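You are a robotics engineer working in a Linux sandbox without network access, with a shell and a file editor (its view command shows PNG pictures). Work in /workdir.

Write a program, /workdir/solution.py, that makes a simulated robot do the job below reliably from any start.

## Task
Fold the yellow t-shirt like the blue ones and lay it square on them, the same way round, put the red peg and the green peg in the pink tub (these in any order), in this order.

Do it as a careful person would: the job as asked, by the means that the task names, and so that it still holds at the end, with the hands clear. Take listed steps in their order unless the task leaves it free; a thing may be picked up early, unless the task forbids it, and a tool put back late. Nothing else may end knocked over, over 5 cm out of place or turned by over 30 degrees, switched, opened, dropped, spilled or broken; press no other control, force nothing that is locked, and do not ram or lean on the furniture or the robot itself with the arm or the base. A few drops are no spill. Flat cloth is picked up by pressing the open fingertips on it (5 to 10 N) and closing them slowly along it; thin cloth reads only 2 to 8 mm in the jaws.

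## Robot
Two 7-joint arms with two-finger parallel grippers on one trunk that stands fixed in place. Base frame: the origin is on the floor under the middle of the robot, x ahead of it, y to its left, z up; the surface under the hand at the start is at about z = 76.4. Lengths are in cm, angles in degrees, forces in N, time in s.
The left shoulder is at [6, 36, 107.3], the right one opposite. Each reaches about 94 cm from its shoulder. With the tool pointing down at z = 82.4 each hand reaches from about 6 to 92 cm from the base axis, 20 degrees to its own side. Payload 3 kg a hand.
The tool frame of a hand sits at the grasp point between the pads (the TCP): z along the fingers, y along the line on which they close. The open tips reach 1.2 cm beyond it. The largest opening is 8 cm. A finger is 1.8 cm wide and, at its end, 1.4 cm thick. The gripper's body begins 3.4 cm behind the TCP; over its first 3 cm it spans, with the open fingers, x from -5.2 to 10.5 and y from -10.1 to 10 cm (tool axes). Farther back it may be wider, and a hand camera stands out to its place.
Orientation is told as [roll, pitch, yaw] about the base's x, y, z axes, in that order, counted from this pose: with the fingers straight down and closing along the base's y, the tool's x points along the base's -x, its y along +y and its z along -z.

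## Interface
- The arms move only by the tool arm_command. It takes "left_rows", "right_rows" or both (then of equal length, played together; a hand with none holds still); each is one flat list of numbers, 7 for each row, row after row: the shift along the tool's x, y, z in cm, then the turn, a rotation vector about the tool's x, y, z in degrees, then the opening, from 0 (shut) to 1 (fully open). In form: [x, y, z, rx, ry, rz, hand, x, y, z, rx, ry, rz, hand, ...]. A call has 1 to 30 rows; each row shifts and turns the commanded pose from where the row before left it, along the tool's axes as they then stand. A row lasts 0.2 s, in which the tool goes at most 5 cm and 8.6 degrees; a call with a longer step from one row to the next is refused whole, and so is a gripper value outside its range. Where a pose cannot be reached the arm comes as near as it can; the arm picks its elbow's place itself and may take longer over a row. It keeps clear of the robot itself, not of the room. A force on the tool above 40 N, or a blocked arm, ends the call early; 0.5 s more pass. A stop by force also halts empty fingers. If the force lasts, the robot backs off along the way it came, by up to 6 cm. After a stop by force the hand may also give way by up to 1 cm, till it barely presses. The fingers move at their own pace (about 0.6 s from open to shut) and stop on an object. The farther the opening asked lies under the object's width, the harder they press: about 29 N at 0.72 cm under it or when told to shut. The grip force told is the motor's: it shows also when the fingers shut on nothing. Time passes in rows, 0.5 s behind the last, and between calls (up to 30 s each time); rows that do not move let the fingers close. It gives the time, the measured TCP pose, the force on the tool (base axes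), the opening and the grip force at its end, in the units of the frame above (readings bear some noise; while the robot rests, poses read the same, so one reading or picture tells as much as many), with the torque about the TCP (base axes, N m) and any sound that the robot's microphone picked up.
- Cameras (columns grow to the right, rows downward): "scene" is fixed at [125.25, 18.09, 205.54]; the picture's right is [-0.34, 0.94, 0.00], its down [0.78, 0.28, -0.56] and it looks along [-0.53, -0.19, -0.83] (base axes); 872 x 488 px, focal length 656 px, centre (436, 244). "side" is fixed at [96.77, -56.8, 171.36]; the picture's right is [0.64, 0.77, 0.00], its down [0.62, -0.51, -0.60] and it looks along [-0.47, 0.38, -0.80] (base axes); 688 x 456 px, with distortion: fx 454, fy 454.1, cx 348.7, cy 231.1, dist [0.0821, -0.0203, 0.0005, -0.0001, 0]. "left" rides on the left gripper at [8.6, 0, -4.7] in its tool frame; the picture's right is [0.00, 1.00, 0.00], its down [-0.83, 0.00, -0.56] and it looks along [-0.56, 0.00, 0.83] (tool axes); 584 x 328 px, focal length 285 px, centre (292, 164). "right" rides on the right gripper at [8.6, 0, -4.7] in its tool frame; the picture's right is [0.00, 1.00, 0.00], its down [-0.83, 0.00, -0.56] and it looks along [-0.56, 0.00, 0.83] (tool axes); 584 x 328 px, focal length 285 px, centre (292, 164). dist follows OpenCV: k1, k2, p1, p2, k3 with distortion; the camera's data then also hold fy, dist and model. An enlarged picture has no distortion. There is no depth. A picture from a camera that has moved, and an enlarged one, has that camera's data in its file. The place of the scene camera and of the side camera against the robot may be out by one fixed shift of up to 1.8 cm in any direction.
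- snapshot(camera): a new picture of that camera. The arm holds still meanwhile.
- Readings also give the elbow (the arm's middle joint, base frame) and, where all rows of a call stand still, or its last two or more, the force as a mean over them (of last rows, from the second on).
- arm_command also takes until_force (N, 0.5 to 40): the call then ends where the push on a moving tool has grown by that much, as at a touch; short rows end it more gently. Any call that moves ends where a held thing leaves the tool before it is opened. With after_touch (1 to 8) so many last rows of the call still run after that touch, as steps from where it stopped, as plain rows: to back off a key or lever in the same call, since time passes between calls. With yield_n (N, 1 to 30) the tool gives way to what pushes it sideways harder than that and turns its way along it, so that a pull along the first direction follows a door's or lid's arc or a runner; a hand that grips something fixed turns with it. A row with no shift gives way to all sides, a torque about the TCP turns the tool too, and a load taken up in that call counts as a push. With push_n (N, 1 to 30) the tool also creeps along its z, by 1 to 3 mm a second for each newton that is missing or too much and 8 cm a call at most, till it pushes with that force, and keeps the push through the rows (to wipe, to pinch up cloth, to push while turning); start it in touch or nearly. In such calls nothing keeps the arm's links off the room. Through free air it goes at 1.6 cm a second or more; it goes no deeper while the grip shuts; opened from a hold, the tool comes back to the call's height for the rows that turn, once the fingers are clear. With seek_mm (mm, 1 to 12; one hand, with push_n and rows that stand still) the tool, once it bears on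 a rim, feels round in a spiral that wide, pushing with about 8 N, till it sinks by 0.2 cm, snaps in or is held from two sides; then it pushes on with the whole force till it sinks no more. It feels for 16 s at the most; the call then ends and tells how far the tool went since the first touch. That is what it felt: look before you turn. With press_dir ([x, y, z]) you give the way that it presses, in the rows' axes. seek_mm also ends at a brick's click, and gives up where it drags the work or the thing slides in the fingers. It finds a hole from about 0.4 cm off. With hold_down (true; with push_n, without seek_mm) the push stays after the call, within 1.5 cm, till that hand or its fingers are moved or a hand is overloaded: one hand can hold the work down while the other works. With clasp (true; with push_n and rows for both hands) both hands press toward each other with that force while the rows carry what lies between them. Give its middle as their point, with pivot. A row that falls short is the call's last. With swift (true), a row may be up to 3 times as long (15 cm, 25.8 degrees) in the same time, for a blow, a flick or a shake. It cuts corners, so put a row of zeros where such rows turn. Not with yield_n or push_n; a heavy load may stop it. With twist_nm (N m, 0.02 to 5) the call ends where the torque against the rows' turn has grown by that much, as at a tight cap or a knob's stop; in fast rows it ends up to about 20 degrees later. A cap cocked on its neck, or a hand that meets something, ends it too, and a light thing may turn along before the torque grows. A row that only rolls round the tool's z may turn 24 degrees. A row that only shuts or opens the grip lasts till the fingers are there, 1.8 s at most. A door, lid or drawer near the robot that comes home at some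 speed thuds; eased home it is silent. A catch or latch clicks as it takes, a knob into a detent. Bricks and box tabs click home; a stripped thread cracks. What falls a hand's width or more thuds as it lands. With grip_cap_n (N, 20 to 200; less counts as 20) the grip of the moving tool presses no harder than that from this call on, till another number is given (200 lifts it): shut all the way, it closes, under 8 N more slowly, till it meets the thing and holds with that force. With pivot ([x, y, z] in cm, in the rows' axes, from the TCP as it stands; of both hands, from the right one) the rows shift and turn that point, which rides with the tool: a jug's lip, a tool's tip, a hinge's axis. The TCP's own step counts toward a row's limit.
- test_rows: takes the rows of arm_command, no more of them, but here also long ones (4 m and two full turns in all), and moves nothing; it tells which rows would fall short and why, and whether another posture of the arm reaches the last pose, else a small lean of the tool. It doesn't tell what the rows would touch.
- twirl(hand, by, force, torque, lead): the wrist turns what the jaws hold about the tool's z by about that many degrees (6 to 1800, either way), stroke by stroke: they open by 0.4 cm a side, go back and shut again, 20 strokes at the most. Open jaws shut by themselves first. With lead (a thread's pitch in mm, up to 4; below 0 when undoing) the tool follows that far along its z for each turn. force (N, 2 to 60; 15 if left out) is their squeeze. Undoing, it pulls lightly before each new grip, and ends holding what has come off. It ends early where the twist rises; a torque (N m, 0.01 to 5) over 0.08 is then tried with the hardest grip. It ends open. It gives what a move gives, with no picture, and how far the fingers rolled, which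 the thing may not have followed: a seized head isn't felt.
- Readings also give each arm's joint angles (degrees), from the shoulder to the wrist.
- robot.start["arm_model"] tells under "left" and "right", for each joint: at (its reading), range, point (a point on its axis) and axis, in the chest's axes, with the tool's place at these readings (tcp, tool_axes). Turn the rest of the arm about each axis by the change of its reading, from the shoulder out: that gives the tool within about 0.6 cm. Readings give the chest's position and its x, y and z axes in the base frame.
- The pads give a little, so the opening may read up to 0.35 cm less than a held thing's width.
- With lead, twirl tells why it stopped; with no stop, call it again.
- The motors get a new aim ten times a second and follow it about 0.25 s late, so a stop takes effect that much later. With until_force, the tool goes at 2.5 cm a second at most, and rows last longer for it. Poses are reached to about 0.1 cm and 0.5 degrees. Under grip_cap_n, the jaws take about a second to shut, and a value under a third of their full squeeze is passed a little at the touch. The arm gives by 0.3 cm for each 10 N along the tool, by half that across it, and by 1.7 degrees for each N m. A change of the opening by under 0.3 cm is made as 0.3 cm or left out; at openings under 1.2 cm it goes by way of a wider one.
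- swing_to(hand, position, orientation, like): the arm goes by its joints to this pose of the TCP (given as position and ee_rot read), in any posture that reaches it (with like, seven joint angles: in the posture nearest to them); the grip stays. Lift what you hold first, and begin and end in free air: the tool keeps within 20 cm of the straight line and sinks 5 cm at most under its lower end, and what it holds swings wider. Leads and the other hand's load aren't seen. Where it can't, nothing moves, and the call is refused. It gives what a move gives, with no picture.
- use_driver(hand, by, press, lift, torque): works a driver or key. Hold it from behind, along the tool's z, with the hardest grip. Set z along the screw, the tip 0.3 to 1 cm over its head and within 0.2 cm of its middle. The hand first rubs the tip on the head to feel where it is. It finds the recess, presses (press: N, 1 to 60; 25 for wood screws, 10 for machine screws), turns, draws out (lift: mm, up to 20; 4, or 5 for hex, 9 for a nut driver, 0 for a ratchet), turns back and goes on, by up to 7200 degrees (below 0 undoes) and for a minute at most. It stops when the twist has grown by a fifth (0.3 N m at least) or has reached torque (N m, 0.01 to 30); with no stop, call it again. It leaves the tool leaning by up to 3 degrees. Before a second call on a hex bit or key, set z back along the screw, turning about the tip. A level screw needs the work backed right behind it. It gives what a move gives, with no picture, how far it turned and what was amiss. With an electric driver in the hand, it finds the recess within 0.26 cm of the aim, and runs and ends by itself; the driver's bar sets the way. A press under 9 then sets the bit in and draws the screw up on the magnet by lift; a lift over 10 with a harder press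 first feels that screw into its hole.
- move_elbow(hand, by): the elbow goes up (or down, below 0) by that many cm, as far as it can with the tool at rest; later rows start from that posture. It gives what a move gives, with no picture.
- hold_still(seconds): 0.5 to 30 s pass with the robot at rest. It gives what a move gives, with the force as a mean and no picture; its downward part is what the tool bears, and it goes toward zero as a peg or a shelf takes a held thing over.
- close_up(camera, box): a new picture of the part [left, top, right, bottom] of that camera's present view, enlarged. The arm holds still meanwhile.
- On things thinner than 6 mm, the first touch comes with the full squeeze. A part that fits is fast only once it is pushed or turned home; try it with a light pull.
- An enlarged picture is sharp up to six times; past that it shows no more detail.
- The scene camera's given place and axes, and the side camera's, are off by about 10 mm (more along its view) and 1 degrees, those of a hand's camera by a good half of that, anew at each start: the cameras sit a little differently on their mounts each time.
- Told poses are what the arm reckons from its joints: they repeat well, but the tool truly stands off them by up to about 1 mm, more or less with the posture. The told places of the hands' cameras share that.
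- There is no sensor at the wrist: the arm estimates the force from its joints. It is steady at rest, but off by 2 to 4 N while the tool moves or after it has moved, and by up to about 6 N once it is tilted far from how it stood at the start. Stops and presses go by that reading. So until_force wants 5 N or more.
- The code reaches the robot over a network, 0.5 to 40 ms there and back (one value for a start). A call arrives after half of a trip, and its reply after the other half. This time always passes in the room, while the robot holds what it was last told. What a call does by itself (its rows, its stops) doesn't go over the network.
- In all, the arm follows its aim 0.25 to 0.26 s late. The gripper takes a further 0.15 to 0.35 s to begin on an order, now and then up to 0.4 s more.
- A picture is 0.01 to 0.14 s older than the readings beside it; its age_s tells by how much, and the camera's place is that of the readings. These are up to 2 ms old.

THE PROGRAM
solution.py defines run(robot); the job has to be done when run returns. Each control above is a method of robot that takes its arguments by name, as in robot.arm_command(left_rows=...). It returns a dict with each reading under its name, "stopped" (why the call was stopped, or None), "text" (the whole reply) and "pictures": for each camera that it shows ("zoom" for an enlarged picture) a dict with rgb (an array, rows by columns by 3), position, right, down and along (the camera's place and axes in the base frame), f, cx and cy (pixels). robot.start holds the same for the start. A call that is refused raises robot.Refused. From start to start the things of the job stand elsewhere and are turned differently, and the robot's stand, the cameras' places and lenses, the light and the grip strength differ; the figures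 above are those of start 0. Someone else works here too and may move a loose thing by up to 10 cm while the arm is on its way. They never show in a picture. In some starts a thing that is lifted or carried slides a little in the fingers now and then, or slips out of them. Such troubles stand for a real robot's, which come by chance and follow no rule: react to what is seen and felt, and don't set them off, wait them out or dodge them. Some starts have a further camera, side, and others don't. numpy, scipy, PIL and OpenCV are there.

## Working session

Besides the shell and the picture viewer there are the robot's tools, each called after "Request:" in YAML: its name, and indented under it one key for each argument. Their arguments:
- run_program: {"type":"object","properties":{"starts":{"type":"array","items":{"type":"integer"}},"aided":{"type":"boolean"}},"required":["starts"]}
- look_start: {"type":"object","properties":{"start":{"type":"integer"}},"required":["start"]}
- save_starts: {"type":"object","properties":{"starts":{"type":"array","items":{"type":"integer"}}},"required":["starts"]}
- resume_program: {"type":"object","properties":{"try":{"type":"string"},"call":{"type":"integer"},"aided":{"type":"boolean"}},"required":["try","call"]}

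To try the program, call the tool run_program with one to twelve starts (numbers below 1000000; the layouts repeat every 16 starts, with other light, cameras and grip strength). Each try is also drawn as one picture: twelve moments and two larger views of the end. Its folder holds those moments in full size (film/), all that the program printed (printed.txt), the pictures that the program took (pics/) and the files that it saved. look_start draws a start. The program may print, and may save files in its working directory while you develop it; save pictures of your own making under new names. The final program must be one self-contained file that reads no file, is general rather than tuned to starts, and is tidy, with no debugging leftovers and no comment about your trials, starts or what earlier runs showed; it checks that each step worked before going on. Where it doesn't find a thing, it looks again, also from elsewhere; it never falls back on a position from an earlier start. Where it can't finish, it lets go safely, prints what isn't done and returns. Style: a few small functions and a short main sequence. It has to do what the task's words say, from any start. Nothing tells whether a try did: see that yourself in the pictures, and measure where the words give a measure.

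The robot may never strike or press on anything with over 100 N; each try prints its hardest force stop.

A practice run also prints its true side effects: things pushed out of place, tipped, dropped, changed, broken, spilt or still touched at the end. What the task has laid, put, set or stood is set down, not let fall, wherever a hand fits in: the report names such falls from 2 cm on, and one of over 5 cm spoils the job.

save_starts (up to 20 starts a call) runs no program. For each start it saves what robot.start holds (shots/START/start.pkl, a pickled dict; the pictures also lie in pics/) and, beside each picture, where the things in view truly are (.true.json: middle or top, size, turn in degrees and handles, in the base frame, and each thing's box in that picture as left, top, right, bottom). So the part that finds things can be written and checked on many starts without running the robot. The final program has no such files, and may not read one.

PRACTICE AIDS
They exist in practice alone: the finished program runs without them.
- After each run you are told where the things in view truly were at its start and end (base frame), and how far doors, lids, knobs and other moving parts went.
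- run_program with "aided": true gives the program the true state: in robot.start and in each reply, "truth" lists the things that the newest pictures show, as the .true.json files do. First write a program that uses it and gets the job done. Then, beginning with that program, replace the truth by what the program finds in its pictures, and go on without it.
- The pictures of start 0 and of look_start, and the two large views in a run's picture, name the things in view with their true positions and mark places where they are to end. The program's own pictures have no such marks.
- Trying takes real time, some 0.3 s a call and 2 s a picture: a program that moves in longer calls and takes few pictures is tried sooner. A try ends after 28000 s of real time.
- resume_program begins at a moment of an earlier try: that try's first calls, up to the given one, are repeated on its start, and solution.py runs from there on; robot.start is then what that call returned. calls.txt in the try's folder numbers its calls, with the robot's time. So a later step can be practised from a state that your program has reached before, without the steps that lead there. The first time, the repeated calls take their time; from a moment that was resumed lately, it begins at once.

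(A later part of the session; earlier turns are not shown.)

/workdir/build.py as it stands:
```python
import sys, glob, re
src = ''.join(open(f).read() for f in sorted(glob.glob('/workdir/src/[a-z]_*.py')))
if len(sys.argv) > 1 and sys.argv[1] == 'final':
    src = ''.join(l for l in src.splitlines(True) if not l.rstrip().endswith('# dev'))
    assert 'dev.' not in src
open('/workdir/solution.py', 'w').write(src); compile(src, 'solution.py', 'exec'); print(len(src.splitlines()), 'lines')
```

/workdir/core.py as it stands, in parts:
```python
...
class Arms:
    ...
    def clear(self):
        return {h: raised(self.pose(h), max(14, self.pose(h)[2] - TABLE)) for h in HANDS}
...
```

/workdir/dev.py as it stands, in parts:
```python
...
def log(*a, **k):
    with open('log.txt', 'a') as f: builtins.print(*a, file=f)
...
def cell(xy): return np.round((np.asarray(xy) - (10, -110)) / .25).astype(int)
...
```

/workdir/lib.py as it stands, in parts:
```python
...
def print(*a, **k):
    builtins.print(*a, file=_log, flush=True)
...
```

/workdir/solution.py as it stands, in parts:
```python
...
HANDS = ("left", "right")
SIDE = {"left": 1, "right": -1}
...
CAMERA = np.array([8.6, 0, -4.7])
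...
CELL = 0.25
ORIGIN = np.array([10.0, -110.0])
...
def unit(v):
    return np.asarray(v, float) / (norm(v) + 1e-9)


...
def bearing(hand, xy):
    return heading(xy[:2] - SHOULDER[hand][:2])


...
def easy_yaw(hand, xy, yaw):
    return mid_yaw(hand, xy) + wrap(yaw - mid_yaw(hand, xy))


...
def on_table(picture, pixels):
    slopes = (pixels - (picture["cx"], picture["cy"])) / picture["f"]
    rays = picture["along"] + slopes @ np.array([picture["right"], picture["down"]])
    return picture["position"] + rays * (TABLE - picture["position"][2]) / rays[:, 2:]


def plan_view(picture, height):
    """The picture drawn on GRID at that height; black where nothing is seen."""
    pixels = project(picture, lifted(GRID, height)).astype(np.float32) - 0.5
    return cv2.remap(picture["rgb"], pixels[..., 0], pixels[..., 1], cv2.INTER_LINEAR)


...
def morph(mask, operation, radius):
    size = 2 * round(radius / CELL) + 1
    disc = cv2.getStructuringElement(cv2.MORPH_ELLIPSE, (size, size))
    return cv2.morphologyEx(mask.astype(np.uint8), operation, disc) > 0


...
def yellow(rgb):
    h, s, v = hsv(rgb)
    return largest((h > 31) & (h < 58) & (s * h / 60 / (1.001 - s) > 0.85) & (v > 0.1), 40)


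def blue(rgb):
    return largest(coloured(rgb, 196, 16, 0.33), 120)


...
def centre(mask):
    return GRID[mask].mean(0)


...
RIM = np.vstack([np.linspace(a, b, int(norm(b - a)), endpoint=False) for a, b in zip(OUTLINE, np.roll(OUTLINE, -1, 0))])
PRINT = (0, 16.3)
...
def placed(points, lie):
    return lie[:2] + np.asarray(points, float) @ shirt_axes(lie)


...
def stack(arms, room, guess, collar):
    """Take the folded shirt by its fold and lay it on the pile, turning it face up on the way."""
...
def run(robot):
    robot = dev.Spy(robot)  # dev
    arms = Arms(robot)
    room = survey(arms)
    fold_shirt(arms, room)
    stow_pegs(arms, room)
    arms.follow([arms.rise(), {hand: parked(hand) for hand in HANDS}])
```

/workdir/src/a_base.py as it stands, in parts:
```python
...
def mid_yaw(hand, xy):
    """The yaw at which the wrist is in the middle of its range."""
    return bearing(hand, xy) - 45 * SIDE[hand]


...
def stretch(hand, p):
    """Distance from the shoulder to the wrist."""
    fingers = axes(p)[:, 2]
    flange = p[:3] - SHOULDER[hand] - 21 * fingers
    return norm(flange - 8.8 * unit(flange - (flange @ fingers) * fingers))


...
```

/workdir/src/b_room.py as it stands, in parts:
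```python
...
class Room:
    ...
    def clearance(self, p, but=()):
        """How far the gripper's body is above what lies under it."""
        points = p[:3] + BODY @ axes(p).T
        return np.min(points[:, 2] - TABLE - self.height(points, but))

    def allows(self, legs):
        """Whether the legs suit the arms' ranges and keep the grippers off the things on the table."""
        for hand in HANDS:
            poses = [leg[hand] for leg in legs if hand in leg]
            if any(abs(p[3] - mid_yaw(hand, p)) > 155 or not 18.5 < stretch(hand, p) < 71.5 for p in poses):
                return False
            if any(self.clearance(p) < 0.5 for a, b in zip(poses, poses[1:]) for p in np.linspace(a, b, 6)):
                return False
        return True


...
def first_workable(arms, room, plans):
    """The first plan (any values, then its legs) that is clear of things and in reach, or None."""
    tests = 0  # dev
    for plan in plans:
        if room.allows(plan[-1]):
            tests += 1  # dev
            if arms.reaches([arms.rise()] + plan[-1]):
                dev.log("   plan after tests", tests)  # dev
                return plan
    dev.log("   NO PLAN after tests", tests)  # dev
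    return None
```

```bash
cd /workdir; cat > mock.py <<'E'
import sys, os, json, glob, shutil
sys.path.insert(0, '/workdir'); shutil.rmtree('/tmp/mock', ignore_errors=True); os.makedirs('/tmp/mock'); os.chdir('/tmp/mock')
from solution import *
import solution as S
def load(f):
    j = json.load(open(f[:-4] + '.json')); j = {k: (np.array(v) if isinstance(v, list) else v) for k, v in j.items()}
    j['rgb'] = cv2.imread(f)[:, :, ::-1].copy(); return j
K = sys.argv[1]
base = plan_view(load(glob.glob(f'/workdir/runs/005_start{K}/pics/003_right.png')[0]), 0.5)
seen = morph(base.any(axis=2), cv2.MORPH_ERODE, 4); heap = yellow(base); base[~seen] = np.median(base[seen], 0)
empty = base.copy(); empty[morph(heap, cv2.MORPH_DILATE, 1)] = np.median(base[seen], 0)
pile = centre(blue(base)); lane = pile[1] - 41; X = max(pile[0] - 16, 28)
def draw(poly, lie, pr=False):
    im = empty.copy(); cell = lambda p: np.round((p - ORIGIN) / CELL).astype(np.int32)[..., ::-1]
    cv2.fillPoly(im, [cell(placed(poly, lie))], (150, 110, 30))
    if pr: cv2.circle(im, tuple(int(v) for v in cell(placed(PRINT, lie))), 11, (150, 45, 25), 4)
    return im
half = lambda u: np.column_stack([np.maximum(RIM[:, 0], -u), RIM[:, 1]])
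strip = np.column_stack([np.clip(RIM[:, 0], -9.2, 9.2), RIM[:, 1]]); packet = np.column_stack([strip[:, 0], np.minimum(strip[:, 1], 22)])
diag = np.array([(-25.3, 11.4), (-14.1, 4.6), (-5.2, 0), (0, 1.7), (5.2, 0), (14.1, 4.6), (25.3, 11.4), (20.8, 19.8), (16.6, 18.7), (15.5, 41)])
STATES = [base, draw([(-25, 0), (-10, 8), (25, 0), (0, -9)], np.array([X + 13, lane + 6, 0, 1])),
          draw(diag, np.array([X + 13, lane + 9, 144, 1])), draw(half(13), np.array([X + 30, lane + 21, 90, 1])), draw(half(13), np.array([X + 30, lane + 21, 90, 1]), True),
          draw(half(9.2), np.array([X + 30, lane + 21, 90, 1])), draw(strip, np.array([X + 30, lane + 21, 90, 1])), draw(packet, np.array([X + 30, lane + 21, 90, 1])),
          draw(packet, np.array([pile[0] + 11, pile[1], 0, 1]), True)]
class R:
    class Refused(Exception): pass
    def __init__(s):
        s.P = {'left': np.array([67.75, 13.92, 109.03]), 'right': np.array([50.8, -33.92, 109.67])}; s.R = {h: np.diag([-1., 1, -1]) for h in HANDS}
        s.o = {h: 8. for h in HANDS}; s.t = 0; s.k = 0; s.start = s.read()
    def read(s):
        d = {'t': round(s.t, 1), 'stopped': None, 'text': ''}
        for h in HANDS:
            T = s.R[h] @ np.diag([-1., 1, -1]); e = Rotation.from_matrix(T).as_euler('xyz', degrees=True)
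            yaw = easy_yaw(h, s.P[h], e[2])
            d.update({h + '_position': s.P[h].tolist(), h + '_ee_rot': e.tolist(), h + '_opening': s.o[h], h + '_force': [0, 0, 0], h + '_joint angles': [0] * 6 + [SIDE[h] * (yaw - bearing(h, s.P[h]))]})
        return d
    def arm_command(s, **kw):
        released = False
        for h in HANDS:
            rows = np.reshape(kw.get(h + '_rows', []), (-1, 7)); assert len(rows) <= 30
            for r in rows:
                assert norm(r[:3]) <= 5 and norm(r[3:6]) <= 8.6 and 0 <= r[6] <= 1, r
                s.P[h] = s.P[h] + s.R[h] @ r[:3]; s.R[h] = s.R[h] @ Rotation.from_rotvec(r[3:6], degrees=True).as_matrix()
                released |= s.o[h] < .6 and r[6] > .2; s.o[h] = max(r[6] * 8, .4 if s.k < 8 else 1.4)
                s.P[h][2] = max(s.P[h][2], 77.7)
        s.k += released; s.t += .5 + .2 * max(len(kw.get(h + '_rows', [])) for h in HANDS) / 7
        return s.read()
    def test_rows(s, **kw):
        for v in kw.values(): assert len(v) <= 210, len(v) / 7
        return {'text': 'ok'}
    def snapshot(s, camera):
        R = s.R[camera]; p = {'position': s.P[camera] + R @ CAMERA, 'right': R @ [0, 1, 0], 'down': R @ unit([-.83, 0, -.56]), 'along': R @ unit([-.56, 0, .83]), 'f': 285, 'cx': 292, 'cy': 164}
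        uv = np.stack(np.mgrid[:328, :584][::-1], -1).reshape(-1, 2) + .5
        c = ((on_table(p, uv)[:, :2] - ORIGIN) / CELL).reshape(328, 584, 2).astype(np.float32)
        p['rgb'] = cv2.remap(STATES[min(s.k, 8)], c[..., 1], c[..., 0], cv2.INTER_LINEAR, borderMode=cv2.BORDER_REPLICATE)
        return {**s.read(), 'pictures': {camera: p}}
try: run(R())
except Trouble as e: print('Trouble', e)
E
time python3 mock.py 3; grep -v '^#' /tmp/mock/log.txt | cut -c1-250 | head -60
```

```text
Trouble a peg would not go into the tub
calib [-0.19, -0.01, -0.46, -0.12, 0.31, -0.35] 46 1.0631667618212646
calib [0.0, -0.01, -0.02, -0.01, -0.02, 0.15] 262 0.07947601897657108
   [d01_survey]
   [d02_survey]
room [50.2 30.5] 36.25 17.25 -38.5 -7.0 ['pile', 'red peg', 'green peg', 'tub', 'board', 'tall']
   [d03_cut]
   [d04_trail]
   plan after tests 1
   sides [(0.39, [54.6, -11.9, 345.6, 1.0], np.float32(26.4), False), (0.44, [54.5, 5.6, 15.6, -1.0], np.float32(25.6), False)]
   [d05_tips]
   NO PLAN after tests 0
   [d06_trail]
   plan after tests 1
   sides [(0.88, [47.2, -0.4, 143.6, 1.0], np.float32(9.3), False), (0.66, [43.7, 4.6, 115.7, -1.0], np.float32(5.3), False)]
   [d07_side]
   NO PLAN after tests 0
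   [d08_tips]
   plan after tests 1
   sides [(0.91, [64.3, 11.5, 89.7, 1.0], np.float32(0.2), False), (0.72, [49.9, 8.5, 113.1, -1.0], np.float32(3.0), False)]
   [d09_side]
   plan after tests 1
   sides [(0.91, [64.3, 11.5, 89.7, 1.0], np.float32(0.2), True), (0.72, [49.9, 8.5, 113.1, -1.0], np.float32(3.0), False)]
   [d10_first]
   plan after tests 1
   sides [(0.91, [64.3, 11.5, 89.7, 1.0], np.float32(0.2), False), (0.73, [45.5, 6.2, 121.6, -1.0], np.float32(6.0), False)]
   far edge [-8.7 -8.7 -8.8 -8.8 -8.8 -8.8 -8.8 -8.9 -8.9] misfit 0.18563816
   [d11_second]
   plan after tests 1
   strip [63.9 -9.1] -90.0 40.5 18.5 0.9650483817150484
   [d12_strip]
   plan after tests 1
   packet [63.9  0.4] -90.0 22.0 18.5 0.9442567567567568 pile [50.1 31.1] 0.0 20.5 19.5
   [d13_packet]
   plan after tests 1
   stacked (array([50. , 31.5]), 0.0, 19.25, 16.25) pile (array([50.1, 31.1]), 0.0, 20.5, 19.5)
   [d14_stacked]
   tub [72.4 37.8] (array([72.6, 37.6]), -90.0, 9.5, 7.5) {'red peg': np.float64(0.0), 'green peg': np.float64(0.0)}
   [d15_tub]
   peg red peg (array([71.5, 26.5]), 0.0, 5.75, 2.25)
   plan after tests 1
   grasp left [71.5 26.5 78.6 -0.   0.  -0. ] 3.4 0.0
   plan after tests 1
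   tub [72.4 37.8] (array([72.1, 37.8]), 45.0, 9.26561164855957, 7.674620628356934) {'red peg': np.float64(0.0), 'green peg': np.float64(0.0)}
   [d16_tub]
   peg red peg (array([71.5, 26.5]), 0.0, 5.75, 2.25)
   plan after tests 1
   grasp left [71.5 26.5 78.6 -0.   0.  -0. ] 3.4 0.0
   plan after tests 1
   tub [72.4 37.8] (array([72.1, 37.8]), 45.0, 9.26561164855957, 7.674620628356934) {'red peg': np.float64(0.0), 'green peg': np.float64(0.0)}
   [d17_tub]
   peg red peg (array([71.5, 26.5]), 0.0, 5.75, 2.25)
   plan after tests 1
   grasp left [71.5 26.5 78.6 -0.   0.  -0. ] 3.4 0.0
   plan after tests 1
   tub [72.4 37.8] (array([72.6, 37.8]), -90.0, 9.25, 7.5) {'red peg': np.float64(0.0), 'green peg': np.float64(0.0)}
   [d18_tub]
   peg red peg (array([71.5, 26.5]), 0.0, 5.75, 2.25)
   plan after tests 1
   grasp left [71.5 26.5 78.6 -0.   0.  -0. ] 3.4 0.0
   plan after tests 1
real	0m8.293s
user	0m10.787s
sys	0m0.780s
```

```bash
cd /workdir; python3 - <<'E'
s=open('src/b_room.py').read()
s=s.replace('''for p in poses):
                return False
            if any(self.clearance''','''for p in poses):
                dev.why.append((hand, "range", [(k, round(p[3] - mid_yaw(hand, p)), round(stretch(hand, p))) for k, p in enumerate(poses) if abs(p[3] - mid_yaw(hand, p)) > 155 or not 18.5 < stretch(hand, p) < 71.5][0]))  # dev
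                return False
            if any(self.clearance''')
s=s.replace('''np.linspace(a, b, 6)):
''','''np.linspace(a, b, 6)):
                dev.why.append((hand, "clear", [(k, p.round().tolist()) for k, p in enumerate(poses) if self.clearance(p) < 0.5][:1]))  # dev
''')
s=s.replace('''    tests = 0  # dev
''','''    tests = 0; dev.why.clear()  # dev
''')
s=s.replace('''dev.log("   NO PLAN after tests", tests)''','''dev.log("   NO PLAN after tests", tests, list(dict.fromkeys(map(str, dev.why)))[:14])''')
open('src/b_room.py','w').write(s)
E
echo 'why = []' >> dev.py; python3 build.py; for k in 3 7 12 5; do python3 mock.py $k; grep -E 'room|NO PLAN|TROUBLE' /tmp/mock/log.txt | cut -c1-900; done
```

```text
939 lines
Trouble a peg would not go into the tub
room [50.2 30.5] 36.25 17.25 -38.5 -7.0 ['pile', 'red peg', 'green peg', 'tub', 'board', 'tall']
   NO PLAN after tests 0 ["('left', 'clear', [(2, [47.0, 20.0, 78.0, -91.0, 0.0, 0.0])])", "('left', 'clear', [(1, [47.0, 21.0, 80.0, -91.0, -0.0, -10.0])])", "('left', 'range', (4, 162, 44))", "('left', 'range', (4, 182, 43))", "('left', 'range', (4, 201, 44))", "('left', 'range', (4, 162, 43))", "('left', 'range', (4, 182, 40))", "('left', 'range', (4, 201, 40))"]
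   NO PLAN after tests 0 ["('right', 'clear', [(0, [70.0, -34.0, 89.0, 143.0, 0.0, 0.0])])", "('right', 'clear', [(0, [71.0, -35.0, 89.0, 143.0, -8.0, 6.0])])", "('right', 'range', (5, -160, 40))", "('right', 'clear', [(0, [70.0, -34.0, 89.0, -37.0, 0.0, 0.0])])", "('right', 'range', (5, -160, 38))", "('right', 'clear', [(0, [71.0, -35.0, 89.0, -37.0, -8.0, 6.0])])", "('left', 'range', (4, -191, 52))", "('left', 'range', (4, -172, 53))", "('left', 'range', (6, -177, 60))", "('left', 'range', (4, -191, 50))", "('left', 'range', (4, -172, 50))", "('left', 'range', (6, -177, 57))"]
Trouble a peg would not go into the tub
room [37.8  2.3] 23.25 -12.5 -69.25 -37.75 ['pile', 'red peg', 'tub', 'board', 'tall']
   NO PLAN after tests 0 ["('left', 'clear', [(2, [41.0, -9.0, 78.0, -91.0, 0.0, 0.0])])", "('left', 'clear', [(1, [41.0, -9.0, 80.0, -91.0, -0.0, -10.0])])", "('left', 'range', (0, -174, 49))", "('left', 'range', (0, -175, 44))"]
   NO PLAN after tests 0 ["('left', 'range', (1, 76, 73))", "('left', 'clear', [(2, [39.0, -44.0, 78.0, -37.0, 22.0, -17.0])])", "('left', 'range', (1, -104, 73))", "('left', 'range', (4, -164, 63))", "('left', 'range', (6, -167, 69))", "('left', 'range', (7, -157, 69))"]
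   NO PLAN after tests 0 ["('left', 'clear', [(8, [59.0, -31.0, 79.0, -90.0, 8.0, -33.0])])", "('left', 'clear', [(8, [59.0, -31.0, 79.0, -90.0, 5.0, -38.0])])", "('left', 'clear', [(8, [59.0, -31.0, 79.0, -90.0, 2.0, -41.0])])", "('left', 'range', (0, -160, 64))", "('left', 'range', (0, -160, 59))", "('left', 'range', (0, -161, 56))"]
TROUBLE the second fold is out of reach
TROUBLE the t-shirt would not lie flat
TROUBLE the t-shirt would not lie flat
Trouble a peg would not go into the tub
room [60.1 27.9] 46.25 17.0 -44.5 -11.0 ['pile', 'red peg', 'green peg', 'tub', 'board', 'tall']
   NO PLAN after tests 0 ["('left', 'clear', [(2, [58.0, 18.0, 78.0, -90.0, 0.0, 0.0])])", "('left', 'clear', [(1, [58.0, 19.0, 80.0, -90.0, -0.0, -10.0])])", "('left', 'range', (4, 161, 53))", "('left', 'range', (4, 179, 52))", "('left', 'range', (4, 197, 52))", "('left', 'range', (4, 161, 52))", "('left', 'range', (4, 179, 49))", "('left', 'range', (4, 197, 49))"]
   NO PLAN after tests 0 ["('right', 'clear', [(0, [80.0, -36.0, 89.0, 144.0, 0.0, 0.0])])", "('right', 'clear', [(0, [82.0, -37.0, 89.0, 144.0, -4.0, 6.0])])", "('right', 'clear', [(0, [80.0, -36.0, 89.0, -36.0, 0.0, 0.0])])", "('right', 'clear', [(0, [82.0, -37.0, 89.0, -36.0, -4.0, 6.0])])", "('left', 'range', (4, -189, 55))", "('left', 'range', (4, -170, 57))", "('left', 'range', (6, -175, 64))", "('left', 'range', (4, -189, 53))", "('left', 'range', (4, -170, 54))", "('left', 'range', (6, -175, 61))"]
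Trouble a peg would not go into the tub
room [40.2 41. ] 25.75 26.5 -33.5 -1.5 ['pile', 'red peg', 'tub', 'board', 'tall']
   NO PLAN after tests 0 ["('left', 'clear', [(2, [41.0, 29.0, 78.0, -91.0, 0.0, 0.0])])", "('left', 'clear', [(1, [41.0, 29.0, 80.0, -91.0, -0.0, -10.0])])", "('left', 'range', (4, 161, 37))", "('left', 'range', (4, 183, 36))", "('left', 'range', (4, 203, 37))", "('left', 'range', (4, 161, 35))", "('left', 'range', (4, 183, 33))", "('left', 'range', (4, 203, 33))"]
   NO PLAN after tests 0 ["('right', 'clear', [(0, [63.0, -23.0, 89.0, 143.0, 0.0, 0.0])])", "('right', 'clear', [(0, [65.0, -24.0, 89.0, 143.0, -8.0, 6.0])])", "('right', 'range', (4, -166, 44))", "('right', 'clear', [(0, [63.0, -23.0, 89.0, -37.0, 0.0, 0.0])])", "('right', 'range', (4, -166, 42))", "('right', 'clear', [(0, [65.0, -24.0, 89.0, -37.0, -8.0, 6.0])])", "('left', 'range', (4, -191, 45))", "('left', 'range', (4, -170, 46))", "('left', 'range', (6, -179, 50))", "('left', 'range', (4, -191, 43))", "('left', 'range', (4, -170, 43))", "('left', 'range', (6, -179, 48))"]
```

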